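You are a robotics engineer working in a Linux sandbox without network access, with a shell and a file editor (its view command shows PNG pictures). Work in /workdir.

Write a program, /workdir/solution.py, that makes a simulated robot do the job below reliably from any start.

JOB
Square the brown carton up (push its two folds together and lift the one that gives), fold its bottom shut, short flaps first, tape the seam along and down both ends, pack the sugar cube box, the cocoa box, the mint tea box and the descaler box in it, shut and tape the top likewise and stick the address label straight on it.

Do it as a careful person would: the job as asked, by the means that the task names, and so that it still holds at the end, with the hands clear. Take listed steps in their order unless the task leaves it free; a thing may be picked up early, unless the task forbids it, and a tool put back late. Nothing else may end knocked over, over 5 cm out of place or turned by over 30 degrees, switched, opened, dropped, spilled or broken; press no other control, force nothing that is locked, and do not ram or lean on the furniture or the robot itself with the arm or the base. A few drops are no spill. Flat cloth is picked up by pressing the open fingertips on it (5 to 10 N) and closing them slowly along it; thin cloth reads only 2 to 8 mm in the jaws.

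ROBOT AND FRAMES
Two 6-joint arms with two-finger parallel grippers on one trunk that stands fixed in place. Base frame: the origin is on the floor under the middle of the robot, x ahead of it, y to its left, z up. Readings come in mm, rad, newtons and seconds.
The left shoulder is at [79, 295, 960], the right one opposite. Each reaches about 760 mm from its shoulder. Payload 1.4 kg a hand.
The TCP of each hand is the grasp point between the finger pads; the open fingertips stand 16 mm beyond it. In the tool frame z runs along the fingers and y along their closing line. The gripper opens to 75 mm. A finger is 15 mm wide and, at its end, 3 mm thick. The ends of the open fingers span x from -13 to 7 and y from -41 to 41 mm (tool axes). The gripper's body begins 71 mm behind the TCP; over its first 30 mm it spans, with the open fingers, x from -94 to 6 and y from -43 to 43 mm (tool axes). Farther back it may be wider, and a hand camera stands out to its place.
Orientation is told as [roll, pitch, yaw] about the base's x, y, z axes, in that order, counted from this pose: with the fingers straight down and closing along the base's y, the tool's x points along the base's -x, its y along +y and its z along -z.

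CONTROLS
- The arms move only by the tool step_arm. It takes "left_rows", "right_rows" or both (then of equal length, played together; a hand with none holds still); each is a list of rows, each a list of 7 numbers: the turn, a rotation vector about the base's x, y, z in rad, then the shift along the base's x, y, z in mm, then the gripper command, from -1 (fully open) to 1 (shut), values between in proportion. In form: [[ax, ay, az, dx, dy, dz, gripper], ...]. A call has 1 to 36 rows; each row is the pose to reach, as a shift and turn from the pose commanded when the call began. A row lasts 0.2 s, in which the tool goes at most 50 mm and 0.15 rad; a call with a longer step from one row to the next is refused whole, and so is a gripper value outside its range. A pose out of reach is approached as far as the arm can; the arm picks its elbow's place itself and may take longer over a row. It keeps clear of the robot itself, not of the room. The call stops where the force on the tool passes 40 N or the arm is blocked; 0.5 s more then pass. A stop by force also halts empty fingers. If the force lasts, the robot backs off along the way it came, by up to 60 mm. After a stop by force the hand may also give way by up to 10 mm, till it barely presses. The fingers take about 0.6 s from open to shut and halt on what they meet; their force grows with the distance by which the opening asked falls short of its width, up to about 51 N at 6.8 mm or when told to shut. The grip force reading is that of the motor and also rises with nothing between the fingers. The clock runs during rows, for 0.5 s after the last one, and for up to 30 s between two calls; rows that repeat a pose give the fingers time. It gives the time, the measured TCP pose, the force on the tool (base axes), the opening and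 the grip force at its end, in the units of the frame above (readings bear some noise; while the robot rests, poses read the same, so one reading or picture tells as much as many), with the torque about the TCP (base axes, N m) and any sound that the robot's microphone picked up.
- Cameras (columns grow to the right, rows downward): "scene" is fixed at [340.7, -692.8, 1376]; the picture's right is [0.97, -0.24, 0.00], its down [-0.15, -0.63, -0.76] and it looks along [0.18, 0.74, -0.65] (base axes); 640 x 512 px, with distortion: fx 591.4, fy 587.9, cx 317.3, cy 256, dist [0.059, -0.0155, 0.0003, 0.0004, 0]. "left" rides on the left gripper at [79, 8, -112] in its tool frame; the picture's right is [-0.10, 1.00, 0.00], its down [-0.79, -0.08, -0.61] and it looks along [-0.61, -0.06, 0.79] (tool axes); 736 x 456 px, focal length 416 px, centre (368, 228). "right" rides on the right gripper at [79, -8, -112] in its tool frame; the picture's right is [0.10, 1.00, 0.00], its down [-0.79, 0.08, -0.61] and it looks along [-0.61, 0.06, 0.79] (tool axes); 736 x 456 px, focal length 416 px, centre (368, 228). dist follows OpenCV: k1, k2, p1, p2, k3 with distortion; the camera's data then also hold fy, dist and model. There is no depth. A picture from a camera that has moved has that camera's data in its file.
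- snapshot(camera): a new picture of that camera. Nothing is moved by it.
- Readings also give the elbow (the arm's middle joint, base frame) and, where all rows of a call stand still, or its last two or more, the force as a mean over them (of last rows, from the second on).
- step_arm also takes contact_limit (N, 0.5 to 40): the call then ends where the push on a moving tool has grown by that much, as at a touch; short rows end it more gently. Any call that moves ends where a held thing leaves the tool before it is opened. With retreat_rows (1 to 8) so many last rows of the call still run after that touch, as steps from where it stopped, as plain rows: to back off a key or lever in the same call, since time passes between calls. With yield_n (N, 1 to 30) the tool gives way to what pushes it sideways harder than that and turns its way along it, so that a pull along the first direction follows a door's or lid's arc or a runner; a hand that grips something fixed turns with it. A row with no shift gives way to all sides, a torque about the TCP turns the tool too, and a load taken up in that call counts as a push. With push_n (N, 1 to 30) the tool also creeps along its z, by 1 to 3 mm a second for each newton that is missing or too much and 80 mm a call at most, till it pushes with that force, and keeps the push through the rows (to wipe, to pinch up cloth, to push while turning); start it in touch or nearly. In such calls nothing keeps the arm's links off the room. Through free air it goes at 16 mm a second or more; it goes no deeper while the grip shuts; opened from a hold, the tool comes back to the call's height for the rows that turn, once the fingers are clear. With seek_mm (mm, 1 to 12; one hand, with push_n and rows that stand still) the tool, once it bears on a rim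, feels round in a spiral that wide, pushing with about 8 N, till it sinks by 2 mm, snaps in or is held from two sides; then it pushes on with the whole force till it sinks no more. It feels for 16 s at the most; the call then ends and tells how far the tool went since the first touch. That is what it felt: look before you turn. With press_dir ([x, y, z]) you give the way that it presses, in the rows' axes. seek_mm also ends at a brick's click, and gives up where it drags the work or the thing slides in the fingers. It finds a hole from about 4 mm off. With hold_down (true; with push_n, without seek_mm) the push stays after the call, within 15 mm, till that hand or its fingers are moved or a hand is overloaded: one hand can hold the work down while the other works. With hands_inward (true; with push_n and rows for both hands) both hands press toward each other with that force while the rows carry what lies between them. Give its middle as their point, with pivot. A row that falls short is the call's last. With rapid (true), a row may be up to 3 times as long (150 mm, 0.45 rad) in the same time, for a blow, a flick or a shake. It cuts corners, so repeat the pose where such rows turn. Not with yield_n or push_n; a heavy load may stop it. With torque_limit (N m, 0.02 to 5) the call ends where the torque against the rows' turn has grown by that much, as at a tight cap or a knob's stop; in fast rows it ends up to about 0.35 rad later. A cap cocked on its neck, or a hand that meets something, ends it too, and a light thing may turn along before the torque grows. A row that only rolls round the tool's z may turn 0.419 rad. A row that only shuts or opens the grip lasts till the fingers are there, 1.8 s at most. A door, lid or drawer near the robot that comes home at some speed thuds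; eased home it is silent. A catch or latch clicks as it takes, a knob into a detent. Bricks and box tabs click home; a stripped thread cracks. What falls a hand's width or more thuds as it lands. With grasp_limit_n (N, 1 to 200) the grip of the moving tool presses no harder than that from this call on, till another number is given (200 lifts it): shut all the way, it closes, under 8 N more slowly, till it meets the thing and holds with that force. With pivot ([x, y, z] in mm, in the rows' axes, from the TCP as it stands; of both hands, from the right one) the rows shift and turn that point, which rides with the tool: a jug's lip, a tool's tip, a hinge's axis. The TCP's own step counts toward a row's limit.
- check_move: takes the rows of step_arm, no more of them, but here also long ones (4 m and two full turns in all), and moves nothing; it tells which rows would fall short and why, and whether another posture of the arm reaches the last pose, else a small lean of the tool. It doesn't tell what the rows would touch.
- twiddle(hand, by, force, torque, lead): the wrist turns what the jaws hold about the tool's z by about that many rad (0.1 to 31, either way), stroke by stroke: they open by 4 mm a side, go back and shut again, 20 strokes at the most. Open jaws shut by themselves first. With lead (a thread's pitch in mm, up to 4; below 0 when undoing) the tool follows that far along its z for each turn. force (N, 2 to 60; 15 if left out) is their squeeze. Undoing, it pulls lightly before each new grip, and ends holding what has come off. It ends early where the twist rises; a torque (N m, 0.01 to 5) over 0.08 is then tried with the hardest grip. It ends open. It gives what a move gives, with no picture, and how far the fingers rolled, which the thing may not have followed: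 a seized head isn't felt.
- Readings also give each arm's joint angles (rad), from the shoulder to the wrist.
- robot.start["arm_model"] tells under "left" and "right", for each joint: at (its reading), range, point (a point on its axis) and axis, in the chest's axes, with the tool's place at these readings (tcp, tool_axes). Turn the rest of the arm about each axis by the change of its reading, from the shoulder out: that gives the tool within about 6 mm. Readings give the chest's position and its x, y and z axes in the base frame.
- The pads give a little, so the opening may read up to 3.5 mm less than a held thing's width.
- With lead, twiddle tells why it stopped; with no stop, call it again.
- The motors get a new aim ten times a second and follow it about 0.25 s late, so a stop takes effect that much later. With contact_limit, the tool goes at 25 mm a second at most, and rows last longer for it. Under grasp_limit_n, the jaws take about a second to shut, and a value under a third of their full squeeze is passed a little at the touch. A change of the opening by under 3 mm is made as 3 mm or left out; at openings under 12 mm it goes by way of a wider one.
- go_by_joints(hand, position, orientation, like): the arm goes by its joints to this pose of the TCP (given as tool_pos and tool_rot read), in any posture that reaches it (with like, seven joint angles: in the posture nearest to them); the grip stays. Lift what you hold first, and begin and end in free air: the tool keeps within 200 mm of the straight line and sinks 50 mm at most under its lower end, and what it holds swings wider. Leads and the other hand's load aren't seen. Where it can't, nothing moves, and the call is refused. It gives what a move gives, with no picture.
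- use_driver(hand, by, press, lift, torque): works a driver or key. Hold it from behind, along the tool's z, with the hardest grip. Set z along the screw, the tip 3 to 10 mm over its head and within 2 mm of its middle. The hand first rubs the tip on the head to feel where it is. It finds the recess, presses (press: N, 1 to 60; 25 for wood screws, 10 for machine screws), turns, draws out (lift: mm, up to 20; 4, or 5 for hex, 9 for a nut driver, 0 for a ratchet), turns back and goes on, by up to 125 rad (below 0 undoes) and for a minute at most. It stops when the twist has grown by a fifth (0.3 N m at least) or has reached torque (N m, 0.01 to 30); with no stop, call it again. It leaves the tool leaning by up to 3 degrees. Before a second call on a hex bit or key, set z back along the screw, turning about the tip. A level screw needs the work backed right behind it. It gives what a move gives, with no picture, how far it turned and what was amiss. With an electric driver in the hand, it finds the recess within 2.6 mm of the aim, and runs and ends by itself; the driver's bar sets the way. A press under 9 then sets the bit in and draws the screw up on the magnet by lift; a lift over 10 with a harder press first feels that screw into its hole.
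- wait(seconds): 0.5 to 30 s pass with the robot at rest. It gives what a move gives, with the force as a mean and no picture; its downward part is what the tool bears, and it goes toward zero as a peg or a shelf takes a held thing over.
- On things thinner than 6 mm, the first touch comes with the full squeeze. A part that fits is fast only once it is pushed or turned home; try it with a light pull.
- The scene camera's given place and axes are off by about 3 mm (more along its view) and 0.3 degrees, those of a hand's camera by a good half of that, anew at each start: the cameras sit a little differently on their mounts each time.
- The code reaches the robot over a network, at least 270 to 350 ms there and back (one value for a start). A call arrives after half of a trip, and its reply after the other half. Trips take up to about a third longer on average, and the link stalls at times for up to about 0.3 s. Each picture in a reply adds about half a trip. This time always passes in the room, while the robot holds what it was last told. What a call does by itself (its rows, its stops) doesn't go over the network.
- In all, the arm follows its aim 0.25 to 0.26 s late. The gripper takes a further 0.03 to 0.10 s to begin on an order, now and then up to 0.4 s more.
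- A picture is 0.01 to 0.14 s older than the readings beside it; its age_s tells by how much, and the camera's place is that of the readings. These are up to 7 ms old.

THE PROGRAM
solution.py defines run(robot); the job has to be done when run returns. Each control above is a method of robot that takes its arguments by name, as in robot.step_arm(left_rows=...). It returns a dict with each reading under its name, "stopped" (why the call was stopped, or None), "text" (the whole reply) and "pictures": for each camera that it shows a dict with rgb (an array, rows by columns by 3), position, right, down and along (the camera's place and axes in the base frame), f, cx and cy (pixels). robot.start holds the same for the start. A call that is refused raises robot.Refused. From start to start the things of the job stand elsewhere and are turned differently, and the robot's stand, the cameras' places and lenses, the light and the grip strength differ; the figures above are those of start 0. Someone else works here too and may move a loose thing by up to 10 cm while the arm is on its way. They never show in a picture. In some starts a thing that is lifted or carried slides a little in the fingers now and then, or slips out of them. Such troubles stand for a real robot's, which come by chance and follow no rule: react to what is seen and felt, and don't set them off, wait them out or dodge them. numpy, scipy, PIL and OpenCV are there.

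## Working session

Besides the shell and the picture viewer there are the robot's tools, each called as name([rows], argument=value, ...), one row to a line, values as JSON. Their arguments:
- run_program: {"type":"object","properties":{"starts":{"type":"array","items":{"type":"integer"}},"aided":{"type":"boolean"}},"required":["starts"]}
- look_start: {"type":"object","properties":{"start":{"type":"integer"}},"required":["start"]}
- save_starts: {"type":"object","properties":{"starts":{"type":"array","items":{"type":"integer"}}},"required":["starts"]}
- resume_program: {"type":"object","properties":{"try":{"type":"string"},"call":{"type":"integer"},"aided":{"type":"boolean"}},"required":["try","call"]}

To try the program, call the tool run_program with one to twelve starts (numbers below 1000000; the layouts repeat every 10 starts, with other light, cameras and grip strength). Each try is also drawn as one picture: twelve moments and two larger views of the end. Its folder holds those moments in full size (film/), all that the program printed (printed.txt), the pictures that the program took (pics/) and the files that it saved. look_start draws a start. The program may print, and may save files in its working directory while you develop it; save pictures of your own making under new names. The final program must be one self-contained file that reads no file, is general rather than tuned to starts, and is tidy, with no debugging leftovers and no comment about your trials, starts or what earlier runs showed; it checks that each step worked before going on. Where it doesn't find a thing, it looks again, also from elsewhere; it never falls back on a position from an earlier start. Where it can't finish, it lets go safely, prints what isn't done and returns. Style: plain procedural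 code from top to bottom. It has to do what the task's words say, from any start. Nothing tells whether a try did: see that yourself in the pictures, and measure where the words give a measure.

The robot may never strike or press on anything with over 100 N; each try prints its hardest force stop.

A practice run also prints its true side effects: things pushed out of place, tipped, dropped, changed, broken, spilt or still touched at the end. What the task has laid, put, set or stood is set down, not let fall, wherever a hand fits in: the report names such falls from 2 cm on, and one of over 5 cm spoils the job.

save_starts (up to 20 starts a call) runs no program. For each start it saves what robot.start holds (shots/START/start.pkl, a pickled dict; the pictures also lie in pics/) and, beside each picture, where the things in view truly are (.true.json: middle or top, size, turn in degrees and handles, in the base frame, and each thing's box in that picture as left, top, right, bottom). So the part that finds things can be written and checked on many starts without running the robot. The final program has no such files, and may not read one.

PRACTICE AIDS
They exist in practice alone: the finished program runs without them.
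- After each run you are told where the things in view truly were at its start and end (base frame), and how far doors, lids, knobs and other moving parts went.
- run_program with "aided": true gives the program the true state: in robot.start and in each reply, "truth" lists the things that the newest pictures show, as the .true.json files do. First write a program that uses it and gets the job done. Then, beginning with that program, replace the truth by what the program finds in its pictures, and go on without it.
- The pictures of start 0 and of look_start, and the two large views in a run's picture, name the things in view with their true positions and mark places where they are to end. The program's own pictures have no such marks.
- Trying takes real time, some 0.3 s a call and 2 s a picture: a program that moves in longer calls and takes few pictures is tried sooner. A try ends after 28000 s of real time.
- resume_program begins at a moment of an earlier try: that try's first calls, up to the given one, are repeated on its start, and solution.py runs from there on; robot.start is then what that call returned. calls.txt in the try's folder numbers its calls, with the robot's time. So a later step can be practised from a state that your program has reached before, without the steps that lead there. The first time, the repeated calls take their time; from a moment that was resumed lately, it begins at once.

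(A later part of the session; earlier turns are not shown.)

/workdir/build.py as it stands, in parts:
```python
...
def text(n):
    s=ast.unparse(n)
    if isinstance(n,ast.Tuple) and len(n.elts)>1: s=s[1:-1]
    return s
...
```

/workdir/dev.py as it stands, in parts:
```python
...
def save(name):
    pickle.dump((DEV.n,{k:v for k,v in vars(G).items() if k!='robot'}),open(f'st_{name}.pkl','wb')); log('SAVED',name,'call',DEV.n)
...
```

```bash
cd /workdir; grep -h -i -B2 -A4 "blocked" runs/1[5678][0-9]_start*/dbg.txt | grep -v "fold_lean\|best of" | cut -c1-170 | head -90
```

```text
  short [array([22.4, 57.2, 61. ]), array([  7.6, -85.8,  38.1])]
TROUBLE a short flap has not gone down [('fold_short', 1074)]
#141 t=381 L [469.   40.  956.9] e=[ 23.1 -22.9  34. ] F=[ 3.3 -1.3  3.5] w=0.0; R [ 441.8 -119.3  932.3] e=[-11.6  -8.4   1.8] F=[2.9 0.2 3.7] w=0.0; ['stops so far: 1',
#142 t=382 L [469.   39.9 957.6] e=[-0.  -0.1  0.7] F=[-3.8  3.  -1. ] w=0.0; ['stops so far: 1']
#143 t=383 R [ 440.6 -119.9  932.1] e=[-1.2 -0.6 -0.2] F=[-4.5 -2.1  0.8] w=0.0; ['stops so far: 1']
#144 t=385 L [460.6  51.7 993.8] e=[-0.4  0.4 -6. ] F=[ 5.6 -4.9  1.4] w=0.0; ['stops so far: 1']
#145 t=386 L [ 456.3   57.1 1015.3] e=[-1.4  1.2 -1.5] F=[-4.9  3.4 -3.5] w=0.0; ['stops so far: 1']
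--
#182 t=500 R [490.  -99.6 954.1] e=[5.7 2.6 1.7] F=[-3.4 -1.9 -0.8] w=0.0; 
#183 t=506 R [ 120.8 -561.4 1007.2] e=[ 0.4  1.1 -0.3] F=[ 1.9 -5.   3.1] w=0.0; 
#184 t=511 L [259.5 536.  956.4] e=[ 20.5  -4.6 -51.7] F=[-0.7 -2.1 -0.6] w=0.0; ['the left forearm leant on something, up to 10 N', 'stops so far: 1', 'stopped in row 17
TROUBLE a move was cut short (stopped in row 17 (left hand): the arm was blocked; the commanded pose is now the measured one) [('recover', 1395), ('free_hands', 1392), ('
#185 t=512 L [259.1 535.6 956.4] e=[-0.3 -0.4  0.1] F=[0.1 0.3 0.8] w=0.0; ['stops so far: 1']
#186 t=513 L [259.9 535.6 956.4] e=[ 0.8 -0.  -0. ] F=[1.9 2.2 1.6] w=0.0; ['stops so far: 1']
#187 t=514 L [ 253.   533.9 1000.1] e=[-0.9 -2.9 -1. ] F=[-2.5 -4.8 -3.7] w=0.0; ['stops so far: 1']
#188 t=516 L [ 238.2  537.7 1007.5] e=[-0.   0.9  0.6] F=[3.1 2.8 2.8] w=0.0; ['stops so far: 1']
--
  roll [  3.5 111.2  -1.2] 2
  sounds [' rip, rip rip', ' rip rip rip rip, rip rip, rip rip rip', ' rip ']
#343 t=886 R [ 347.6   46.9 1027.6] e=[ -4.4  -6.4 -31.9] F=[-0.4  0.1 -1.5] w=21.9; ['stops so far: 1', 'stopped in row 10 (right hand): the arm was blocked; the command
TROUBLE a move was cut short (stopped in row 10 (right hand): the arm was blocked; the commanded pose is now the measured one) [('tape_logged', 1514), ('tape', 1245), ('r
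#344 t=886 R [ 341.6   42.  1000.9] e=[ -6.   -4.9 -28.2] F=[-1.3  0.7 -2.2] w=21.9; ['stops so far: 1']
#345 t=890 L [ 558.1  -46.6 1033. ] e=[ 20.6 -22.3  94. ] F=[-10.    3.4  -3.4] w=0.0; R [ 342.6   43.1 1004.2] e=[0.9 1.1 5. ] F=[ 1.6  3.1 -1.5] w=21.9; ['stops so far:
#346 t=892 L [ 559.9   -7.9 1056.4] e=[ 21.5 -23.8  97.3] F=[ 7.  -3.2  1.9] w=0.0; ['stops so far: 1']
#347 t=894 R [ 340.7   41.6 1046.6] e=[-1.  -0.4  2.4] F=[ 1.7  0.9 -8.1] w=21.9; ['stops so far: 1']
```

```bash
cd /workdir; grep -h -i "stopped in row" runs/1[3-8][0-9]_start*/dbg.txt | grep -v TROUBLE | sed 's/.*\[.stops so far//' | cut -c1-260 | sed 's/[0-9]\+/N/g' | sort | uniq -c | sort -rn | head; for f in $(grep -l "(left hand): the arm was blocked" runs/1[0-8][0-9]_start*/dbg.txt); do grep -v "fold_lean\|best of" $f | grep -B3 -A6 "^#.*(left hand): the arm was blocked" | grep -q "  roll" && { echo $f; grep -v "fold_lean\|best of" $f | grep -B4 -A6 "^#.*(left hand): the arm was blocked" | cut -c1-130 | head -12; }; done 2>/dev/null | head -60
```

```text
      4 : N, the hardest at N N', 'stopped in row N (left hand): the force on the tool passed its limit at N N (the readings are from after the stop); the commanded pose is now the measured one']
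      3 : N, the hardest at N N', 'stopped in row N (right hand): the force on the tool passed its limit at N N (the readings are from after the stop); the commanded pose is now the measured one']
      1 : N', 'stopped in row N (right hand): the arm was blocked; the commanded pose is now the measured one']
      1 : N', 'stopped in row N (left hand): the arm was blocked (hand on something outside); the commanded pose is now the measured one']
      1 #N t=N R [ N.N -N.N N.N] e=[ N.   N.N N.N] F=[N.N N.N N.N] w=N.N; ['heard: thud', 'stopped in row N (right hand): the held thing left the tool; the commanded pose is now the measured one']
      1 #N t=N R [ N.N -N.N  N.N] e=[-N.N -N.N -N.N] F=[-N.N -N.N  N.N] w=N.N; ['stopped in row N (right hand): the held thing left the tool; the commanded pose is now the measured one']
      1 #N t=N R [ N.N -N.N  N.N] e=[-N.N -N.N -N.N] F=[ N.N -N.N -N.N] w=N.N; ['stopped in row N (right hand): the held thing left the tool; the commanded pose is now the measured one']
      1 #N t=N R [ N.N -N.N  N.N] e=[-N.  -N.N -N.N] F=[ N.  -N.N  N. ] w=N.N; ['stopped in row N (right hand): the held thing left the tool; the commanded pose is now the measured one']
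      1 #N t=N R [ N.N -N.N  N.N] e=[ -N.N -N.N -N.N] F=[-N.N  N.N -N.N] w=N.N; ['stopped in row N (right hand): the held thing left the tool; the commanded pose is now the measured one']
      1 #N t=N R [ N.N -N.   N.N] e=[ -N.N -N.N -N.N] F=[-N.   N.N -N.N] w=N.N; ['stopped in row N (right hand): the held thing left the tool; the commanded pose is now the measured one']
```

```bash
cd /workdir; cp final.py final_v3.py; cp final.py solution.py; sed -n 2495,2612p solution.py
```

```text
        return roller_pose(shift(M, M[:3, 0] * (line + steer)), grasp, *at)

    def found():
        return ap(inv(M) @ here('right'), inv(grasp)[:3, 3])

    def roll(stride, *stages):
        """Take the roller through these stages, steer it back toward its line, and tell where it has got to."""
        nonlocal steer
        move(stride, 0.04, 1, right=[roller(*at) for at in stages])
        steer = np.clip(steer + 0.6 * (line - found()[0]), -15, 15)
        return found()[1:]

    def round_edge(start, lean, depth):
        """Feel the roller on round an edge until it is this deep under the face that it leaves, whose angle from
        upright is start.
        """

        def normal(a):
            return np.array([np.sin(a), np.cos(a)])

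        place = first = found()[1:]
        lead = 6
        for _ in range(18):
            sunk = (first - place) @ normal(start)
            if sunk > depth:
                return place
            a = start + np.arccos(np.clip(1 - (sunk - 1) / 17, 0, 1))
            onward = normal(a + PI / 2)
            force = 0.5 * onward - 3.5 * normal(min(a + 0.3 * (sunk > 3), start + PI / 2))
            before = place
            place = roll(8, (*place + lead * onward, lean, force))
            lead = lead + 4 if (place - before) @ onward < 2.5 else 6
        raise Trouble('the roller does not go round an edge')

    expect(folded(upper_flaps(G.carton), SHUT), G.carton)
    travel({'left': 75}, right=toward('right', roller(-140, 60, 0), EZ * 45), left=straddle_pose(M, 45, 118))
    grasp = sight_gun()
    move(15, right=[roller(-150, z, 0) for z in (60, tail + 10)])
    confirm_carton()
    straddle(M)
    M = middle()
    listen()
    # The tape rips off its roll as long as it is being laid, and snaps where it parts.
    for line, force in ((0, push), (0, 6.5), (11, 6), (-11, 6)):
        steer = 0.0
        move(10, right=roller(-128, tail, 0))
        settle('right', point=inv(grasp)[:3, 3])
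        roll(4, (-119, tail, 0), *[(-119, tail, 0, (force, 0))] * 2)
        if 'rip' in listen():
            break
    else:
        raise Trouble('the tape does not catch on the carton')
    roll(4, (-119, 42, 0, (push, 0)))
    top = round_edge(-PI / 2, 0, 20)[1]
    sounds = [listen()]
    for y in (-70, -40, -10):
        roll(5, (y, top, 0, (0, -down)))
    # The tape now holds the flaps. The left hand makes way, and steadies the carton from behind the gun.
    move(10, left=[straddle_pose(M, 45, 50, 4), straddle_pose(M, 45, 52), straddle_pose(M, 60, 85)])
    travel({'left': 0}, left=aside_pose(M))
    line -= 3
    for part in np.linspace(0, 1, 13)[1:].reshape(3, 4):
        roll(5, *[(95 * t - 10, top, GUN_LEAN * t, (0, -down)) for t in part])
    roll(5, (92, top, GUN_LEAN, (0, -push)))
    move(12, left=[steady_pose(M, z) for z in (90, 64)])
    settle('left')
    steady(M)
    round_edge(0, GUN_LEAN, 4)
    sounds.append(listen())
    partly = False
    # Tape only comes off while the roller is over the seam. If it stays silent, the far end is gone over again a little
    # to one side.
    for line in line + np.array([-2, -15, -27, 12]):
        roll(5, (123, 32, WALL_LEAN))
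        aim = 14
        y, z = roll(4, (119, 29, WALL_LEAN, (-push, 0)), (119, aim, WALL_LEAN, (-push, 0)))
        for _ in range(4):
            if z < 2 or 'snap' in G.heard:
                break
            aim -= min(z, 10)
            y, z = roll(4, (119, aim, WALL_LEAN, (-push, 0)))
        if 'snap' in G.heard or G.heard.count('rip') > 1:
            break
        roll(5, (126, aim, WALL_LEAN))
        partly |= 'rip' in listen()
    for lean in rad([50, 43, 36, 29, 22]):
        if 'snap' not in G.heard:
            roll(4, (y + max(0, rad(42) - lean) * 26, z, lean, (-3, 0)))
    sounds.append(listen().partition('snap')[0])
    near, along, far = (0 if 'snap' in sound else sound.count('rip') for sound in sounds)
    G.rips = [near, along, max(far, partly)]
    move(6, right=roller(y + 18, z, rad(30)))
    move(12, left=[steady_pose(M, z) for z in (58, 85)])
    park('left')
    move(12, right=roller(y + 25, z + 90, rad(30)))


def far_tail():
    """How far the left camera sees the tape go down the carton's far end."""
    M = middle()
    p = overlook('left', ap(M, [0, 108, 20]), 230, 0, 0.7)
    park()
    if p is None:
        return 0
    strips = [share(p, 'tape', [ap(M, block((-12, 108, z), (12, 108.2, z + 4)))]) for z in range(44, -30, -4)]
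    return 4 + 4 * np.argmin(np.greater([*strips, 0], 0.4))


def tape():
    """Tape the seam at the upper end of the carton, and see that the tape lies on it."""
    if not any(G.rips):
        turn_gun()
        place_for_taping()
        take_gun(TAPE_GRASP)
        run_gun()
        lay('right', G.held['right'].source)
    review(folded(upper_flaps(G.carton), SHUT))
    scene = snap('scene')
```

run_program(starts=[1020,1021,1022,1023,1024,1025,1026,1027,1028,1029], aided=false)

```text
start 1020: the program ran to its end; ended at 1733 s after 670 calls; force stops 1, the hardest at 40 N; side effects: none; picture: runs/198_start1020/film.png
truly, at the start (base frame, mm): brown carton middle [504.0, -58.0, 752.0], turned -106.0 degrees; sugar cube box middle [401.0, 209.0, 768.0], turned -18.0 degrees; brown carton inside top [461.0, -46.0, 828.0], turned -106.0 degrees; cocoa box middle [410.0, 299.0, 770.0], turned -9.0 degrees; mint tea box middle [548.0, 166.0, 770.0], turned -7.0 degrees; descaler box middle [545.0, 283.0, 765.0], turned -19.0 degrees; address label middle [659.0, 215.0, 825.0], turned -108.0 degrees; brown carton front bottom flap middle [418.0, -33.0, 752.0], turned to 0.0 degrees (shut 90.0, open 0.0); brown carton left bottom flap middle [431.0, -6.0, 758.0], turned to 0.0 degrees (shut 90.0, open 0.0); brown carton back bottom flap middle [376.0, -177.0, 761.0], turned to 0.0 degrees (shut 90.0, open 0.0); brown carton right bottom flap middle [372.0, -207.0, 754.0], turned to -0.0 degrees (shut 90.0, open 0.0); brown carton left wall middle [512.0, -29.0, 758.0], turned to 2.0 degrees (shut 90.0, open 0.0); brown carton back wall middle [462.0, -202.0, 761.0], turned to 178.0 degrees (shut 90.0, open 0.0); brown carton right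 wall middle [453.0, -231.0, 754.0], turned to 2.0 degrees (shut 90.0, open 0.0); label feeder middle [684.0, 207.0, 787.0], turned -108.0 degrees; brown carton left top flap middle [594.0, -53.0, 758.0], turned to 0.0 degrees (shut 90.0, open 0.0)
truly, at the end (base frame, mm): brown carton middle [578.0, -4.0, 802.0], turned -34.0 degrees; address label middle [513.0, -101.0, 855.0], turned -123.0 degrees; teal t-shirt middle [488.0, 542.0, 799.0], its own corners (two of the hem, then the upper outer ends) [[495.0, 450.0, 758.0], [470.0, 553.0, 757.0], [612.0, 462.0, 767.0], [428.0, 475.0, 756.0]], the middle of its top edge [519.0, 651.0, 759.0], 12% lying open; kit crate middle [510.0, 551.0, 792.0], turned 0.0 degrees; red tape gun middle [508.0, -398.0, 779.0], turned -6.0 degrees
truly, parts that move: brown carton front bottom flap turns from 90 (shut) to 0 (open) degrees: 0 at the start, -0.3 to 90.6 on the way, 90 at the end; brown carton left bottom flap turns from 90 (shut) to 0 (open) degrees: 0 at the start, 0 to 163.7 on the way, 89.7 at the end; brown carton back bottom flap turns from 90 (shut) to 0 (open) degrees: 0 at the start, 0 to 90.6 on the way, 90 at the end; brown carton right bottom flap turns from 90 (shut) to 0 (open) degrees: -0 at the start, -0 to 165.1 on the way, 89.7 at the end; brown carton left wall turns from 90 (shut) to 0 (open) degrees: 2 at the start, 2 to 135 on the way, 89.2 at the end; brown carton back wall turns from 90 (shut) to 0 (open) degrees: 178 at the start, 45 to 178 on the way, 90.8 at the end; brown carton right wall turns from 90 (shut) to 0 (open) degrees: 2 at the start, 2 to 92.4 on the way, 89.2 at the end; brown carton left top flap turns from 90 (shut) to 0 (open) degrees: 0 at the start, -69.5 to 132.1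 on the way, 89.9 at the end
The carton is packed, taped and labelled.

start 1021: the program ran to its end; ended at 1962 s after 734 calls; force stops 0; side effects: none; picture: runs/198_start1021/film.png
truly, at the start (base frame, mm): brown carton middle [526.0, 3.0, 752.0], turned -111.0 degrees; sugar cube box middle [404.0, 217.0, 768.0], turned -25.0 degrees; brown carton inside top [485.0, 19.0, 828.0], turned -111.0 degrees; cocoa box middle [395.0, 318.0, 770.0], turned 11.0 degrees; mint tea box middle [541.0, 225.0, 770.0], turned 28.0 degrees; descaler box middle [549.0, 333.0, 765.0], turned -4.0 degrees; address label middle [646.0, 282.0, 825.0], turned -89.0 degrees; brown carton back bottom flap middle [390.0, -106.0, 761.0], turned to 0.0 degrees (shut 90.0, open 0.0); brown carton right bottom flap middle [383.0, -135.0, 754.0], turned to -0.0 degrees (shut 90.0, open 0.0); brown carton front bottom flap middle [443.0, 34.0, 752.0], turned to 0.0 degrees (shut 90.0, open 0.0); brown carton left bottom flap middle [458.0, 61.0, 758.0], turned to 0.0 degrees (shut 90.0, open 0.0); brown carton back wall middle [473.0, -137.0, 761.0], turned to 178.0 degrees (shut 90.0, open 0.0); brown carton right wall middle [463.0, -166.0, 754.0], turned to 2.0 degrees (shut 90.0, open 0.0); brown carton left wall middle [537.0, 31.0, 758.0], turned to 2.0 degrees (shut 90.0, open 0.0); teal t-shirt middle [488.0, 592.0, 799.0], its own corners (two of the hem, then the upper outer ends) [[495.0, 500.0, 758.0], [470.0, 603.0, 757.0], [612.0, 512.0, 767.0], [428.0, 525.0, 756.0]], the middle of its top edge [519.0, 701.0, 759.0], 12% lying open; label feeder middle [672.0, 283.0, 787.0], turned -89.0 degrees
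truly, at the end (base frame, mm): brown carton middle [572.0, -59.0, 802.0], turned -38.0 degrees; address label middle [505.0, -146.0, 855.0], turned -127.0 degrees; teal t-shirt middle [488.0, 592.0, 799.0], its own corners (two of the hem, then the upper outer ends) [[495.0, 500.0, 758.0], [470.0, 603.0, 757.0], [612.0, 512.0, 767.0], [428.0, 525.0, 756.0]], the middle of its top edge [519.0, 701.0, 759.0], 12% lying open; kit crate middle [510.0, 601.0, 792.0], turned 0.0 degrees; red tape gun middle [488.0, -331.0, 779.0], turned -6.0 degrees
truly, parts that move: brown carton back bottom flap turns from 90 (shut) to 0 (open) degrees: 0 at the start, 0 to 90.6 on the way, 90 at the end; brown carton right bottom flap turns from 90 (shut) to 0 (open) degrees: -0 at the start, -0 to 164.9 on the way, 89.7 at the end; brown carton front bottom flap turns from 90 (shut) to 0 (open) degrees: 0 at the start, -0.2 to 90.6 on the way, 90 at the end; brown carton left bottom flap turns from 90 (shut) to 0 (open) degrees: 0 at the start, 0 to 164.9 on the way, 89.7 at the end; brown carton back wall turns from 90 (shut) to 0 (open) degrees: 178 at the start, 45 to 178 on the way, 90.8 at the end; brown carton right wall turns from 90 (shut) to 0 (open) degrees: 2 at the start, 2 to 135 on the way, 89.2 at the end; brown carton left wall turns from 90 (shut) to 0 (open) degrees: 2 at the start, 2 to 135 on the way, 89.2 at the end; brown carton right top flap turns from 90 (shut) to 0 (open) degrees: -0 at the start, -86.6 to 132.3 on the way, 89.8 at the end
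Could not pack the sugar cube box: the sugar cube box is not where it was.
The carton is packed, taped and labelled.

start 1022: the program ran to its end; ended at 1666 s after 633 calls; force stops 0; side effects: none; picture: runs/198_start1022/film.png
truly, at the start (base frame, mm): brown carton middle [455.0, 44.0, 752.0], turned -90.0 degrees; sugar cube box middle [360.0, 244.0, 768.0], turned 0.0 degrees; brown carton inside top [410.0, 44.0, 828.0], turned -90.0 degrees; cocoa box middle [360.0, 344.0, 770.0], turned 0.0 degrees; mint tea box middle [485.0, 244.0, 770.0], turned 0.0 degrees; descaler box middle [485.0, 344.0, 765.0], turned 0.0 degrees; address label middle [614.0, 269.0, 825.0], turned -90.0 degrees; brown carton front bottom flap middle [366.0, 44.0, 752.0], turned to 0.0 degrees (shut 90.0, open 0.0); brown carton left bottom flap middle [370.0, 74.0, 758.0], turned to 0.0 degrees (shut 90.0, open 0.0); brown carton back bottom flap middle [366.0, -106.0, 761.0], turned to 0.0 degrees (shut 90.0, open 0.0); brown carton right bottom flap middle [370.0, -136.0, 754.0], turned to -0.0 degrees (shut 90.0, open 0.0); brown carton left wall middle [455.0, 74.0, 758.0], turned to 2.0 degrees (shut 90.0, open 0.0); brown carton back wall middle [455.0, -106.0, 761.0], turned to 178.0 degrees (shut 90.0, open 0.0); brown carton right wall middle [455.0, -136.0, 754.0], turned to 2.0 degrees (shut 90.0, open 0.0); brown carton left top flap middle [540.0, 74.0, 758.0], turned to 0.0 degrees (shut 90.0, open 0.0); brown carton front top flap middle [544.0, 44.0, 752.0], turned to 0.0 degrees (shut 90.0, open 0.0)
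truly, at the end (base frame, mm): brown carton middle [567.0, -54.0, 802.0], turned -38.0 degrees; address label middle [498.0, -141.0, 855.0], turned -128.0 degrees; teal t-shirt middle [438.0, 592.0, 799.0], its own corners (two of the hem, then the upper outer ends) [[445.0, 500.0, 758.0], [420.0, 603.0, 757.0], [562.0, 512.0, 767.0], [378.0, 525.0, 756.0]], the middle of its top edge [469.0, 701.0, 759.0], 12% lying open; kit crate middle [460.0, 601.0, 792.0], turned 0.0 degrees
truly, parts that move: brown carton front bottom flap turns from 90 (shut) to 0 (open) degrees: 0 at the start, -0.4 to 90.6 on the way, 90 at the end; brown carton left bottom flap turns from 90 (shut) to 0 (open) degrees: 0 at the start, 0 to 165 on the way, 89.7 at the end; brown carton back bottom flap turns from 90 (shut) to 0 (open) degrees: 0 at the start, 0 to 90.6 on the way, 90 at the end; brown carton right bottom flap turns from 90 (shut) to 0 (open) degrees: -0 at the start, -0 to 164.8 on the way, 89.7 at the end; brown carton left wall turns from 90 (shut) to 0 (open) degrees: 2 at the start, 2 to 135 on the way, 89.2 at the end; brown carton back wall turns from 90 (shut) to 0 (open) degrees: 178 at the start, 45 to 178 on the way, 90.8 at the end; brown carton right wall turns from 90 (shut) to 0 (open) degrees: 2 at the start, 2 to 135 on the way, 89.2 at the end; brown carton left top flap turns from 90 (shut) to 0 (open) degrees: 0 at the start, -118.8 to 132.1 on the way, 89.8 at the end
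The carton is packed, taped and labelled.

start 1023: the program ran to its end; ended at 1726 s after 660 calls; force stops 0; side effects: none; picture: runs/198_start1023/film.png
truly, at the start (base frame, mm): brown carton middle [481.0, -40.0, 752.0], turned -99.0 degrees; sugar cube box middle [356.0, 161.0, 768.0], turned -14.0 degrees; brown carton inside top [437.0, -33.0, 828.0], turned -99.0 degrees; cocoa box middle [366.0, 270.0, 770.0], turned -18.0 degrees; mint tea box middle [470.0, 143.0, 770.0], turned -1.0 degrees; descaler box middle [480.0, 221.0, 765.0], turned 7.0 degrees; address label middle [599.0, 174.0, 825.0], turned -95.0 degrees; brown carton front bottom flap middle [393.0, -26.0, 752.0], turned to 0.0 degrees (shut 90.0, open 0.0); brown carton back bottom flap middle [371.0, -175.0, 761.0], turned to 0.0 degrees (shut 90.0, open 0.0); brown carton left bottom flap middle [401.0, 3.0, 758.0], turned to 0.0 degrees (shut 90.0, open 0.0); brown carton right bottom flap middle [370.0, -205.0, 754.0], turned to -0.0 degrees (shut 90.0, open 0.0); brown carton back wall middle [458.0, -188.0, 761.0], turned to 178.0 degrees (shut 90.0, open 0.0); brown carton left wall middle [485.0, -10.0, 758.0], turned to 2.0 degrees (shut 90.0, open 0.0); brown carton right wall middle [454.0, -218.0, 754.0], turned to 2.0 degrees (shut 90.0, open 0.0); label feeder middle [625.0, 172.0, 787.0], turned -95.0 degrees; teal t-shirt middle [437.0, 493.0, 799.0], its own corners (two of the hem, then the upper outer ends) [[445.0, 400.0, 758.0], [419.0, 503.0, 757.0], [561.0, 412.0, 767.0], [378.0, 425.0, 756.0]], the middle of its top edge [469.0, 601.0, 759.0], 12% lying open
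truly, at the end (base frame, mm): brown carton middle [527.0, -43.0, 802.0], turned -43.0 degrees; address label middle [452.0, -127.0, 856.0], turned -133.0 degrees; teal t-shirt middle [437.0, 493.0, 799.0], its own corners (two of the hem, then the upper outer ends) [[445.0, 400.0, 758.0], [419.0, 503.0, 757.0], [561.0, 412.0, 767.0], [378.0, 425.0, 756.0]], the middle of its top edge [469.0, 601.0, 759.0], 12% lying open; kit crate middle [460.0, 501.0, 792.0], turned 0.0 degrees; red tape gun middle [474.0, -421.0, 779.0], turned 4.0 degrees; brown carton back wall middle [423.0, -157.0, 802.0], turned to 90.8 degrees (shut 90.0, open 0.0)
truly, parts that move: brown carton front bottom flap turns from 90 (shut) to 0 (open) degrees: 0 at the start, -3.2 to 90.4 on the way, 90 at the end; brown carton back bottom flap turns from 90 (shut) to 0 (open) degrees: 0 at the start, -3.5 to 90.6 on the way, 90 at the end; brown carton left bottom flap turns from 90 (shut) to 0 (open) degrees: 0 at the start, 0 to 163.3 on the way, 89.7 at the end; brown carton right bottom flap turns from 90 (shut) to 0 (open) degrees: -0 at the start, -0 to 165.9 on the way, 89.7 at the end; brown carton back wall turns from 90 (shut) to 0 (open) degrees: 178 at the start, 45 to 178 on the way, 90.8 at the end; brown carton left wall turns from 90 (shut) to 0 (open) degrees: 2 at the start, 2 to 135 on the way, 89.2 at the end; brown carton right wall turns from 90 (shut) to 0 (open) degrees: 2 at the start, 2 to 135 on the way, 89.2 at the end; brown carton back top flap turns from 90 (shut) to 0 (open) degrees: 0 at the start, -0.3 to 90.2 on the way, 89.9 at the end
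The carton is packed, taped and labelled.

start 1024: the program ran to its end; ended at 1778 s after 665 calls; force stops 0; side effects: none; picture: runs/198_start1024/film.png
truly, at the start (base frame, mm): brown carton middle [405.0, -56.0, 752.0], turned -90.0 degrees; sugar cube box middle [310.0, 144.0, 768.0], turned 0.0 degrees; brown carton inside top [360.0, -56.0, 828.0], turned -90.0 degrees; cocoa box middle [310.0, 244.0, 770.0], turned 0.0 degrees; mint tea box middle [435.0, 144.0, 770.0], turned 0.0 degrees; descaler box middle [435.0, 244.0, 765.0], turned 0.0 degrees; address label middle [564.0, 169.0, 825.0], turned -90.0 degrees; brown carton left bottom flap middle [320.0, -26.0, 758.0], turned to 0.0 degrees (shut 90.0, open 0.0); brown carton front bottom flap middle [316.0, -56.0, 752.0], turned to 0.0 degrees (shut 90.0, open 0.0); brown carton left wall middle [405.0, -26.0, 758.0], turned to 2.0 degrees (shut 90.0, open 0.0); brown carton back bottom flap middle [316.0, -206.0, 761.0], turned to 0.0 degrees (shut 90.0, open 0.0); brown carton right bottom flap middle [320.0, -236.0, 754.0], turned to -0.0 degrees (shut 90.0, open 0.0); brown carton back wall middle [405.0, -206.0, 761.0], turned to 178.0 degrees (shut 90.0, open 0.0); brown carton left top flap middle [490.0, -26.0, 758.0], turned to 0.0 degrees (shut 90.0, open 0.0); brown carton front top flap middle [494.0, -56.0, 752.0], turned to 0.0 degrees (shut 90.0, open 0.0); teal t-shirt middle [387.0, 493.0, 799.0], its own corners (two of the hem, then the upper outer ends) [[395.0, 400.0, 758.0], [369.0, 503.0, 757.0], [511.0, 412.0, 767.0], [328.0, 425.0, 756.0]], the middle of its top edge [419.0, 601.0, 759.0], 12% lying open
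truly, at the end (base frame, mm): brown carton middle [538.0, -61.0, 802.0], turned -43.0 degrees; address label middle [465.0, -143.0, 855.0], turned -132.0 degrees; teal t-shirt middle [387.0, 493.0, 799.0], its own corners (two of the hem, then the upper outer ends) [[395.0, 400.0, 758.0], [369.0, 503.0, 757.0], [511.0, 412.0, 767.0], [328.0, 425.0, 756.0]], the middle of its top edge [419.0, 601.0, 759.0], 12% lying open; kit crate middle [410.0, 501.0, 792.0], turned 0.0 degrees; red tape gun middle [429.0, -431.0, 779.0], turned 0.0 degrees
truly, parts that move: brown carton left bottom flap turns from 90 (shut) to 0 (open) degrees: 0 at the start, 0 to 164.3 on the way, 89.7 at the end; brown carton front bottom flap turns from 90 (shut) to 0 (open) degrees: 0 at the start, -2.2 to 90.6 on the way, 90 at the end; brown carton left wall turns from 90 (shut) to 0 (open) degrees: 2 at the start, 2 to 135 on the way, 89.2 at the end; brown carton back bottom flap turns from 90 (shut) to 0 (open) degrees: 0 at the start, -2.2 to 90.5 on the way, 90 at the end; brown carton right bottom flap turns from 90 (shut) to 0 (open) degrees: -0 at the start, -0 to 161.8 on the way, 89.7 at the end; brown carton back wall turns from 90 (shut) to 0 (open) degrees: 178 at the start, 45 to 178 on the way, 90.8 at the end; brown carton left top flap turns from 90 (shut) to 0 (open) degrees: 0 at the start, -118.5 to 132.1 on the way, 89.8 at the end; brown carton front top flap turns from 90 (shut) to 0 (open) degrees: 0 at the start, -0.1 to 90.3 on the way, 90.1 at the end
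The carton is packed, taped and labelled.

start 1025: the program ran to its end; ended at 1925 s after 714 calls; force stops 0; side effects: none; picture: runs/198_start1025/film.png
truly, at the start (base frame, mm): brown carton middle [508.0, -119.0, 752.0], turned -74.0 degrees; sugar cube box middle [424.0, 153.0, 768.0], turned 20.0 degrees; brown carton inside top [465.0, -131.0, 828.0], turned -74.0 degrees; cocoa box middle [412.0, 259.0, 770.0], turned -13.0 degrees; mint tea box middle [537.0, 156.0, 770.0], turned -15.0 degrees; descaler box middle [534.0, 264.0, 765.0], turned -2.0 degrees; address label middle [668.0, 182.0, 825.0], turned -69.0 degrees; brown carton left bottom flap middle [418.0, -113.0, 758.0], turned to 0.0 degrees (shut 90.0, open 0.0); brown carton front bottom flap middle [423.0, -143.0, 752.0], turned to 0.0 degrees (shut 90.0, open 0.0); brown carton left wall middle [500.0, -90.0, 758.0], turned to 2.0 degrees (shut 90.0, open 0.0); teal t-shirt middle [488.0, 492.0, 799.0], its own corners (two of the hem, then the upper outer ends) [[495.0, 400.0, 758.0], [470.0, 503.0, 757.0], [611.0, 412.0, 767.0], [428.0, 425.0, 756.0]], the middle of its top edge [519.0, 601.0, 759.0], 12% lying open; brown carton back bottom flap middle [464.0, -287.0, 761.0], turned to 0.0 degrees (shut 90.0, open 0.0); brown carton left top flap middle [582.0, -66.0, 758.0], turned to 0.0 degrees (shut 90.0, open 0.0); brown carton right bottom flap middle [477.0, -315.0, 754.0], turned to -0.0 degrees (shut 90.0, open 0.0); kit crate middle [510.0, 501.0, 792.0], turned 0.0 degrees; brown carton back wall middle [550.0, -263.0, 761.0], turned to 178.0 degrees (shut 90.0, open 0.0)
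truly, at the end (base frame, mm): address label middle [493.0, -131.0, 856.0], turned -122.0 degrees; teal t-shirt middle [484.0, 493.0, 797.0], its own corners (two of the hem, then the upper outer ends) [[495.0, 399.0, 758.0], [470.0, 503.0, 757.0], [612.0, 412.0, 767.0], [428.0, 425.0, 756.0]], the middle of its top edge [519.0, 601.0, 759.0], 12% lying open; kit crate middle [510.0, 501.0, 792.0], turned 0.0 degrees
truly, parts that move: brown carton left bottom flap turns from 90 (shut) to 0 (open) degrees: 0 at the start, 0 to 160.4 on the way, 89.7 at the end; brown carton front bottom flap turns from 90 (shut) to 0 (open) degrees: 0 at the start, -2.4 to 90.5 on the way, 90 at the end; brown carton left wall turns from 90 (shut) to 0 (open) degrees: 2 at the start, 2 to 135 on the way, 89.2 at the end; brown carton back bottom flap turns from 90 (shut) to 0 (open) degrees: 0 at the start, -3.3 to 90.6 on the way, 90 at the end; brown carton left top flap turns from 90 (shut) to 0 (open) degrees: 0 at the start, -111.7 to 132.1 on the way, 89.8 at the end; brown carton right bottom flap turns from 90 (shut) to 0 (open) degrees: -0 at the start, -0 to 165.2 on the way, 89.7 at the end; brown carton back wall turns from 90 (shut) to 0 (open) degrees: 178 at the start, 45 to 178 on the way, 90.8 at the end; brown carton front top flap turns from 90 (shut) to 0 (open) degrees: 0 at the start, 0 to 90.3 on the way, 90.1 at the end
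Could not fold the near long flap: a long flap has not stayed down.
Could not fold the near long flap: the fingers did not get the flap.
Could not stick the label on: the carton is not where it was.
The carton is packed, taped and labelled.

start 1026: the program ran to its end; ended at 1791 s after 678 calls; force stops 0; side effects: none; picture: runs/198_start1026/film.png
truly, at the start (base frame, mm): brown carton middle [404.0, -16.0, 752.0], turned -71.0 degrees; sugar cube box middle [374.0, 192.0, 768.0], turned -26.0 degrees; brown carton inside top [362.0, -31.0, 828.0], turned -71.0 degrees; cocoa box middle [349.0, 291.0, 770.0], turned 20.0 degrees; mint tea box middle [482.0, 179.0, 770.0], turned -5.0 degrees; descaler box middle [480.0, 288.0, 765.0], turned -7.0 degrees; address label middle [618.0, 214.0, 825.0], turned -84.0 degrees; brown carton left bottom flap middle [314.0, -16.0, 758.0], turned to 0.0 degrees (shut 90.0, open 0.0); brown carton front bottom flap middle [320.0, -46.0, 752.0], turned to 0.0 degrees (shut 90.0, open 0.0); brown carton left wall middle [394.0, 12.0, 758.0], turned to 2.0 degrees (shut 90.0, open 0.0); brown carton back bottom flap middle [370.0, -187.0, 761.0], turned to 0.0 degrees (shut 90.0, open 0.0); brown carton right bottom flap middle [384.0, -214.0, 754.0], turned to -0.0 degrees (shut 90.0, open 0.0); brown carton back wall middle [454.0, -157.0, 761.0], turned to 178.0 degrees (shut 90.0, open 0.0); brown carton left top flap middle [474.0, 41.0, 758.0], turned to 0.0 degrees (shut 90.0, open 0.0); brown carton front top flap middle [488.0, 13.0, 752.0], turned to 0.0 degrees (shut 90.0, open 0.0); brown carton right wall middle [464.0, -186.0, 754.0], turned to 2.0 degrees (shut 90.0, open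 0.0)
truly, at the end (base frame, mm): brown carton middle [565.0, -59.0, 802.0], turned -41.0 degrees; address label middle [493.0, -143.0, 855.0], turned -130.0 degrees; teal t-shirt middle [438.0, 542.0, 799.0], its own corners (two of the hem, then the upper outer ends) [[445.0, 450.0, 758.0], [420.0, 553.0, 757.0], [562.0, 462.0, 767.0], [378.0, 475.0, 756.0]], the middle of its top edge [469.0, 651.0, 759.0], 12% lying open; kit crate middle [460.0, 551.0, 792.0], turned 0.0 degrees; red tape gun middle [473.0, -390.0, 779.0], turned 0.0 degrees
truly, parts that move: brown carton left bottom flap turns from 90 (shut) to 0 (open) degrees: 0 at the start, 0 to 164.8 on the way, 89.7 at the end; brown carton front bottom flap turns from 90 (shut) to 0 (open) degrees: 0 at the start, -0.3 to 90.6 on the way, 90 at the end; brown carton left wall turns from 90 (shut) to 0 (open) degrees: 2 at the start, 2 to 135 on the way, 89.2 at the end; brown carton back bottom flap turns from 90 (shut) to 0 (open) degrees: 0 at the start, 0 to 90.6 on the way, 90 at the end; brown carton right bottom flap turns from 90 (shut) to 0 (open) degrees: -0 at the start, -0 to 165.5 on the way, 89.7 at the end; brown carton back wall turns from 90 (shut) to 0 (open) degrees: 178 at the start, 45 to 178 on the way, 90.8 at the end; brown carton left top flap turns from 90 (shut) to 0 (open) degrees: 0 at the start, -120.4 to 132.1 on the way, 89.8 at the end; brown carton front top flap turns from 90 (shut) to 0 (open) degrees: 0 at the start, -0.6 to 90.3 on the way, 90.1 at the end
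Could not tape the seam: a pose is out of reach of the left arm.
The carton is packed, taped and labelled.

start 1027: the program ran to its end; ended at 1904 s after 694 calls; force stops 0; side effects: none; picture: runs/198_start1027/film.png
truly, at the start (base frame, mm): brown carton middle [528.0, -33.0, 752.0], turned -98.0 degrees; sugar cube box middle [405.0, 127.0, 768.0], turned 2.0 degrees; brown carton inside top [484.0, -27.0, 828.0], turned -98.0 degrees; cocoa box middle [400.0, 220.0, 770.0], turned -14.0 degrees; mint tea box middle [521.0, 132.0, 770.0], turned -21.0 degrees; descaler box middle [527.0, 240.0, 765.0], turned 16.0 degrees; address label middle [688.0, 152.0, 825.0], turned -100.0 degrees; brown carton back bottom flap middle [419.0, -169.0, 761.0], turned to 0.0 degrees (shut 90.0, open 0.0); brown carton front bottom flap middle [440.0, -20.0, 752.0], turned to 0.0 degrees (shut 90.0, open 0.0); brown carton left bottom flap middle [448.0, 9.0, 758.0], turned to 0.0 degrees (shut 90.0, open 0.0); brown carton right bottom flap middle [418.0, -199.0, 754.0], turned to -0.0 degrees (shut 90.0, open 0.0); brown carton back wall middle [506.0, -181.0, 761.0], turned to 178.0 degrees (shut 90.0, open 0.0); brown carton left wall middle [532.0, -3.0, 758.0], turned to 2.0 degrees (shut 90.0, open 0.0); brown carton right wall middle [502.0, -211.0, 754.0], turned to 2.0 degrees (shut 90.0, open 0.0); brown carton back top flap middle [594.0, -194.0, 761.0], turned to 0.0 degrees (shut 90.0, open 0.0); brown carton left top flap middle [616.0, -15.0, 758.0], turned to 0.0 degrees (shut 90.0, open 0.0)
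truly, at the end (base frame, mm): brown carton middle [566.0, -24.0, 802.0], turned -38.0 degrees; address label middle [499.0, -115.0, 855.0], turned -128.0 degrees; teal t-shirt middle [488.0, 492.0, 799.0], its own corners (two of the hem, then the upper outer ends) [[495.0, 400.0, 758.0], [470.0, 503.0, 757.0], [611.0, 412.0, 767.0], [428.0, 425.0, 756.0]], the middle of its top edge [519.0, 601.0, 759.0], 12% lying open; kit crate middle [510.0, 501.0, 792.0], turned 0.0 degrees
truly, parts that move: brown carton back bottom flap turns from 90 (shut) to 0 (open) degrees: 0 at the start, -5.2 to 90.4 on the way, 90 at the end; brown carton front bottom flap turns from 90 (shut) to 0 (open) degrees: 0 at the start, -7.5 to 90.3 on the way, 90 at the end; brown carton left bottom flap turns from 90 (shut) to 0 (open) degrees: 0 at the start, 0 to 149 on the way, 89.7 at the end; brown carton right bottom flap turns from 90 (shut) to 0 (open) degrees: -0 at the start, -0 to 164 on the way, 89.7 at the end; brown carton back wall turns from 90 (shut) to 0 (open) degrees: 178 at the start, 45 to 178 on the way, 90.7 at the end; brown carton left wall turns from 90 (shut) to 0 (open) degrees: 2 at the start, 2 to 135 on the way, 89.3 at the end; brown carton right wall turns from 90 (shut) to 0 (open) degrees: 2 at the start, 2 to 135 on the way, 89.3 at the end; brown carton back top flap turns from 90 (shut) to 0 (open) degrees: 0 at the start, -1.4 to 90.3 on the way, 90 at the end
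The carton is packed, taped and labelled.

start 1028: the program ran to its end; ended at 1741 s after 648 calls; force stops 0; side effects: none; picture: runs/198_start1028/film.png
truly, at the start (base frame, mm): brown carton middle [417.0, -5.0, 752.0], turned -76.0 degrees; sugar cube box middle [326.0, 263.0, 768.0], turned -11.0 degrees; brown carton inside top [374.0, -16.0, 828.0], turned -76.0 degrees; cocoa box middle [288.0, 351.0, 770.0], turned 13.0 degrees; mint tea box middle [460.0, 238.0, 770.0], turned 13.0 degrees; descaler box middle [415.0, 369.0, 765.0], turned -14.0 degrees; address label middle [554.0, 250.0, 825.0], turned -87.0 degrees; brown carton left bottom flap middle [327.0, 3.0, 758.0], turned to 0.0 degrees (shut 90.0, open 0.0); brown carton front bottom flap middle [331.0, -27.0, 752.0], turned to 0.0 degrees (shut 90.0, open 0.0); brown carton left wall middle [410.0, 24.0, 758.0], turned to 2.0 degrees (shut 90.0, open 0.0); brown carton back bottom flap middle [368.0, -172.0, 761.0], turned to 0.0 degrees (shut 90.0, open 0.0); brown carton right bottom flap middle [379.0, -200.0, 754.0], turned to -0.0 degrees (shut 90.0, open 0.0); brown carton back wall middle [454.0, -150.0, 761.0], turned to 178.0 degrees (shut 90.0, open 0.0); brown carton left top flap middle [492.0, 45.0, 758.0], turned to 0.0 degrees (shut 90.0, open 0.0); label feeder middle [580.0, 251.0, 787.0], turned -87.0 degrees; brown carton front top flap middle [503.0, 17.0, 752.0], turned to 0.0 degrees (shut 90.0, open 0.0)
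truly, at the end (base frame, mm): brown carton middle [550.0, -35.0, 802.0], turned -38.0 degrees; address label middle [483.0, -127.0, 855.0], turned -127.0 degrees; teal t-shirt middle [388.0, 592.0, 799.0], its own corners (two of the hem, then the upper outer ends) [[395.0, 500.0, 758.0], [370.0, 603.0, 757.0], [512.0, 512.0, 767.0], [328.0, 525.0, 756.0]], the middle of its top edge [419.0, 701.0, 759.0], 12% lying open; kit crate middle [410.0, 601.0, 792.0], turned 0.0 degrees; red tape gun middle [432.0, -356.0, 779.0], turned -2.0 degrees
truly, parts that move: brown carton left bottom flap turns from 90 (shut) to 0 (open) degrees: 0 at the start, 0 to 164.5 on the way, 89.7 at the end; brown carton front bottom flap turns from 90 (shut) to 0 (open) degrees: 0 at the start, -1.4 to 90.6 on the way, 90 at the end; brown carton left wall turns from 90 (shut) to 0 (open) degrees: 2 at the start, 2 to 135 on the way, 89.2 at the end; brown carton back bottom flap turns from 90 (shut) to 0 (open) degrees: 0 at the start, 0 to 90.5 on the way, 90 at the end; brown carton right bottom flap turns from 90 (shut) to 0 (open) degrees: -0 at the start, -0 to 160.4 on the way, 89.7 at the end; brown carton back wall turns from 90 (shut) to 0 (open) degrees: 178 at the start, 45 to 178 on the way, 90.8 at the end; brown carton left top flap turns from 90 (shut) to 0 (open) degrees: 0 at the start, -118.1 to 132.1 on the way, 89.8 at the end; brown carton front top flap turns from 90 (shut) to 0 (open) degrees: 0 at the start, 0 to 90.3 on the way, 90.1 at the end
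The carton is packed, taped and labelled.

start 1029: the program ran to its end; ended at 1680 s after 638 calls; force stops 0; side effects: none; picture: runs/198_start1029/film.png
truly, at the start (base frame, mm): brown carton middle [457.0, -44.0, 752.0], turned -97.0 degrees; sugar cube box middle [348.0, 178.0, 768.0], turned -21.0 degrees; brown carton inside top [412.0, -38.0, 828.0], turned -97.0 degrees; cocoa box middle [351.0, 278.0, 770.0], turned 5.0 degrees; mint tea box middle [507.0, 197.0, 770.0], turned -14.0 degrees; descaler box middle [509.0, 302.0, 765.0], turned 36.0 degrees; address label middle [631.0, 236.0, 825.0], turned -85.0 degrees; brown carton left bottom flap middle [376.0, -3.0, 758.0], turned to 0.0 degrees (shut 90.0, open 0.0); brown carton front bottom flap middle [368.0, -32.0, 752.0], turned to 0.0 degrees (shut 90.0, open 0.0); brown carton back bottom flap middle [349.0, -181.0, 761.0], turned to 0.0 degrees (shut 90.0, open 0.0); brown carton left wall middle [460.0, -14.0, 758.0], turned to 2.0 degrees (shut 90.0, open 0.0); brown carton right bottom flap middle [349.0, -211.0, 754.0], turned to -0.0 degrees (shut 90.0, open 0.0); teal t-shirt middle [438.0, 542.0, 799.0], its own corners (two of the hem, then the upper outer ends) [[445.0, 450.0, 758.0], [420.0, 553.0, 757.0], [562.0, 462.0, 767.0], [378.0, 475.0, 756.0]], the middle of its top edge [469.0, 651.0, 759.0], 12% lying open; brown carton back wall middle [437.0, -192.0, 761.0], turned to 178.0 degrees (shut 90.0, open 0.0); brown carton right wall middle [433.0, -223.0, 754.0], turned to 2.0 degrees (shut 90.0, open 0.0); kit crate middle [460.0, 551.0, 792.0], turned 0.0 degrees
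truly, at the end (base frame, mm): brown carton middle [551.0, -39.0, 802.0], turned -37.0 degrees; address label middle [484.0, -133.0, 855.0], turned -127.0 degrees; teal t-shirt middle [438.0, 542.0, 799.0], its own corners (two of the hem, then the upper outer ends) [[445.0, 450.0, 758.0], [420.0, 553.0, 757.0], [562.0, 462.0, 767.0], [378.0, 475.0, 756.0]], the middle of its top edge [469.0, 651.0, 759.0], 12% lying open; kit crate middle [460.0, 551.0, 792.0], turned 0.0 degrees; red tape gun middle [448.0, -402.0, 779.0], turned -3.0 degrees
truly, parts that move: brown carton left bottom flap turns from 90 (shut) to 0 (open) degrees: 0 at the start, 0 to 164.7 on the way, 89.7 at the end; brown carton front bottom flap turns from 90 (shut) to 0 (open) degrees: 0 at the start, -0.5 to 90.6 on the way, 90 at the end; brown carton back bottom flap turns from 90 (shut) to 0 (open) degrees: 0 at the start, 0 to 90.6 on the way, 90 at the end; brown carton left wall turns from 90 (shut) to 0 (open) degrees: 2 at the start, 2 to 135 on the way, 89.2 at the end; brown carton right bottom flap turns from 90 (shut) to 0 (open) degrees: -0 at the start, -0 to 163.9 on the way, 89.7 at the end; brown carton back wall turns from 90 (shut) to 0 (open) degrees: 178 at the start, 45 to 178 on the way, 90.8 at the end; brown carton right wall turns from 90 (shut) to 0 (open) degrees: 2 at the start, 2 to 135 on the way, 89.2 at the end; brown carton back top flap turns from 90 (shut) to 0 (open) degrees: 0 at the start, -1.7 to 90.3 on the way, 90.1 at the end
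Could not pack the cocoa box: the cocoa box is not where it was.
The carton is packed, taped and labelled.
```

```bash
cd /workdir; ls runs/198_start1020/film; python3 - <<'E'
from PIL import Image,ImageDraw
import numpy as np,glob
i=Image.open('runs/198_start1020/film.png'); print(i.size)
for f in sorted(glob.glob('runs/198_start1020/film/*'))[-3:]: print(f,Image.open(f).size)
E
```

```text
00_0s.png
01_128s.png
02_402s.png
03_520s.png
04_798s.png
05_981s.png
06_1205s.png
07_1344s.png
08_1480s.png
09_1594s.png
10_1664s.png
11_1733s.png
(1280, 1000)
runs/198_start1020/film/09_1594s.png (640, 400)
runs/198_start1020/film/10_1664s.png (640, 400)
runs/198_start1020/film/11_1733s.png (640, 400)
```

View /workdir/runs/198_start1020/film.png

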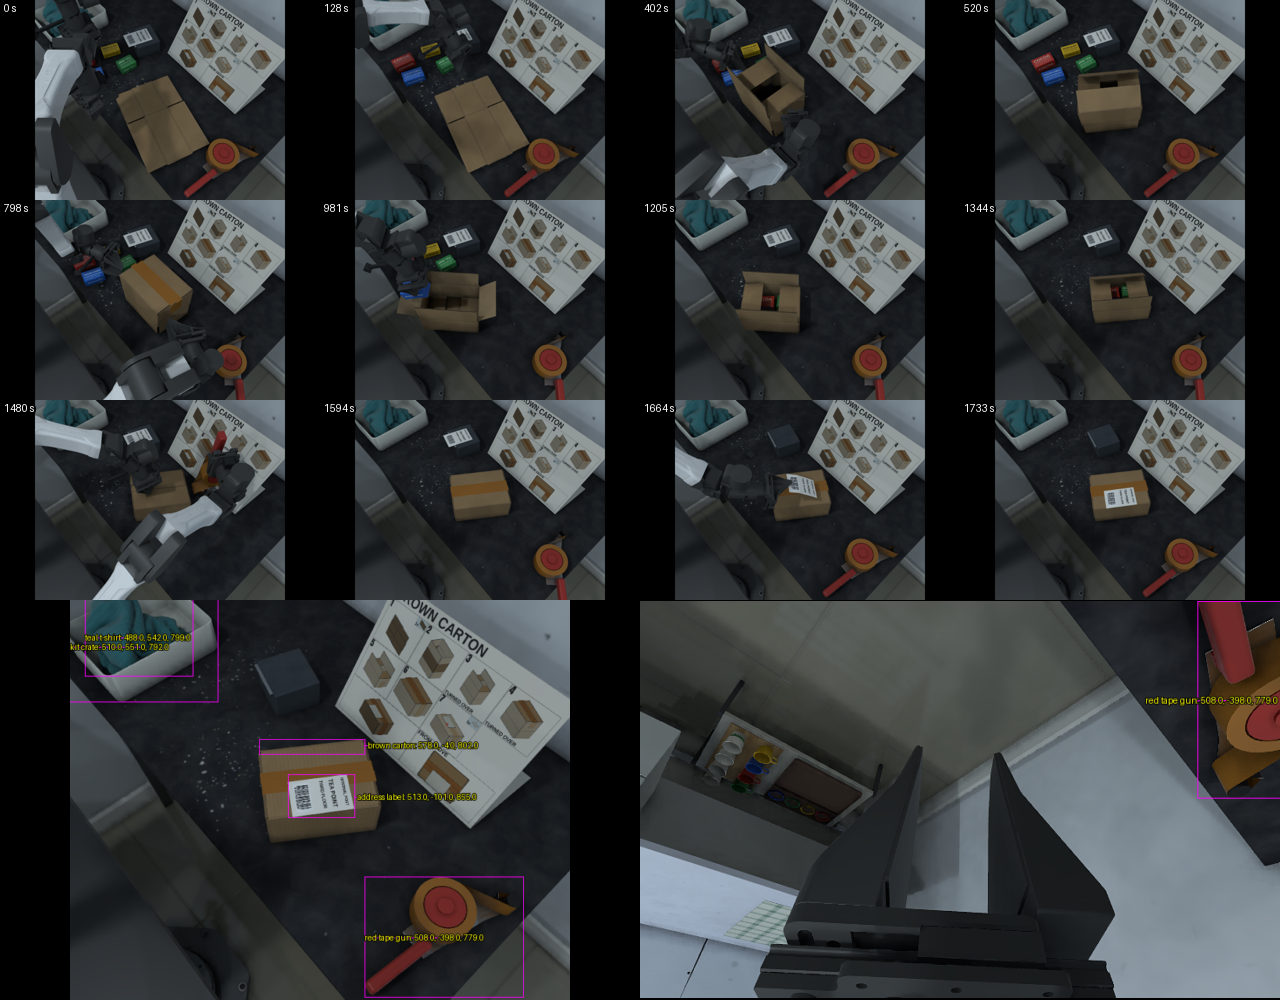

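```bash
cd /workdir; python3 - <<'E'
from PIL import Image,ImageDraw
import numpy as np,glob
def g(i): return Image.fromarray((255*(np.array(i.convert('RGB'))/255.)**0.7).astype('u1'))
W=Image.new('RGB',(1600,1200))
for k,d in enumerate(sorted(glob.glob('runs/198_start*'))):
    f=sorted(glob.glob(d+'/film/*'))[-1]; i=g(Image.open(f)).crop((120,0,520,400)); ImageDraw.Draw(i).text((3,3),d[9:],fill=(255,255,0)); W.paste(i,(k%4*400,k//4*400))
W.save('tmp/m.png')
E
for d in runs/198_start*; do echo $d $(grep -c . $d/calls.txt) $(ls $d/pics | grep png | tail -9 | tr '\n' ' '); done
```

```text
runs/198_start1020 670 649_scene.png 650_scene.png 652_right.png 670_scene.png 672_left.png 682_scene.png 684_scene.png 712_scene.png 713_scene.png
runs/198_start1021 734 717_scene.png 718_scene.png 720_right.png 740_scene.png 742_left.png 749_scene.png 751_scene.png 775_scene.png 776_scene.png
runs/198_start1022 633 613_scene.png 614_scene.png 616_right.png 633_scene.png 635_left.png 642_scene.png 644_scene.png 674_scene.png 675_scene.png
runs/198_start1023 660 643_scene.png 644_scene.png 646_right.png 663_scene.png 665_left.png 677_scene.png 679_scene.png 703_scene.png 704_scene.png
runs/198_start1024 665 646_scene.png 647_scene.png 649_right.png 665_scene.png 667_left.png 677_scene.png 679_scene.png 707_scene.png 708_scene.png
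runs/198_start1025 714 715_scene.png 717_left.png 724_scene.png 726_scene.png 730_scene.png 731_scene.png 733_scene.png 754_scene.png 755_scene.png
runs/198_start1026 678 659_scene.png 660_scene.png 662_right.png 679_scene.png 681_left.png 692_scene.png 694_scene.png 718_scene.png 719_scene.png
runs/198_start1027 694 673_scene.png 675_right.png 692_scene.png 694_right.png 696_left.png 706_scene.png 708_scene.png 737_scene.png 738_scene.png
runs/198_start1028 648 629_scene.png 630_scene.png 632_right.png 647_scene.png 649_left.png 658_scene.png 660_scene.png 688_scene.png 689_scene.png
runs/198_start1029 638 617_scene.png 618_scene.png 620_right.png 639_scene.png 641_left.png 651_scene.png 653_scene.png 677_scene.png 678_scene.png
```

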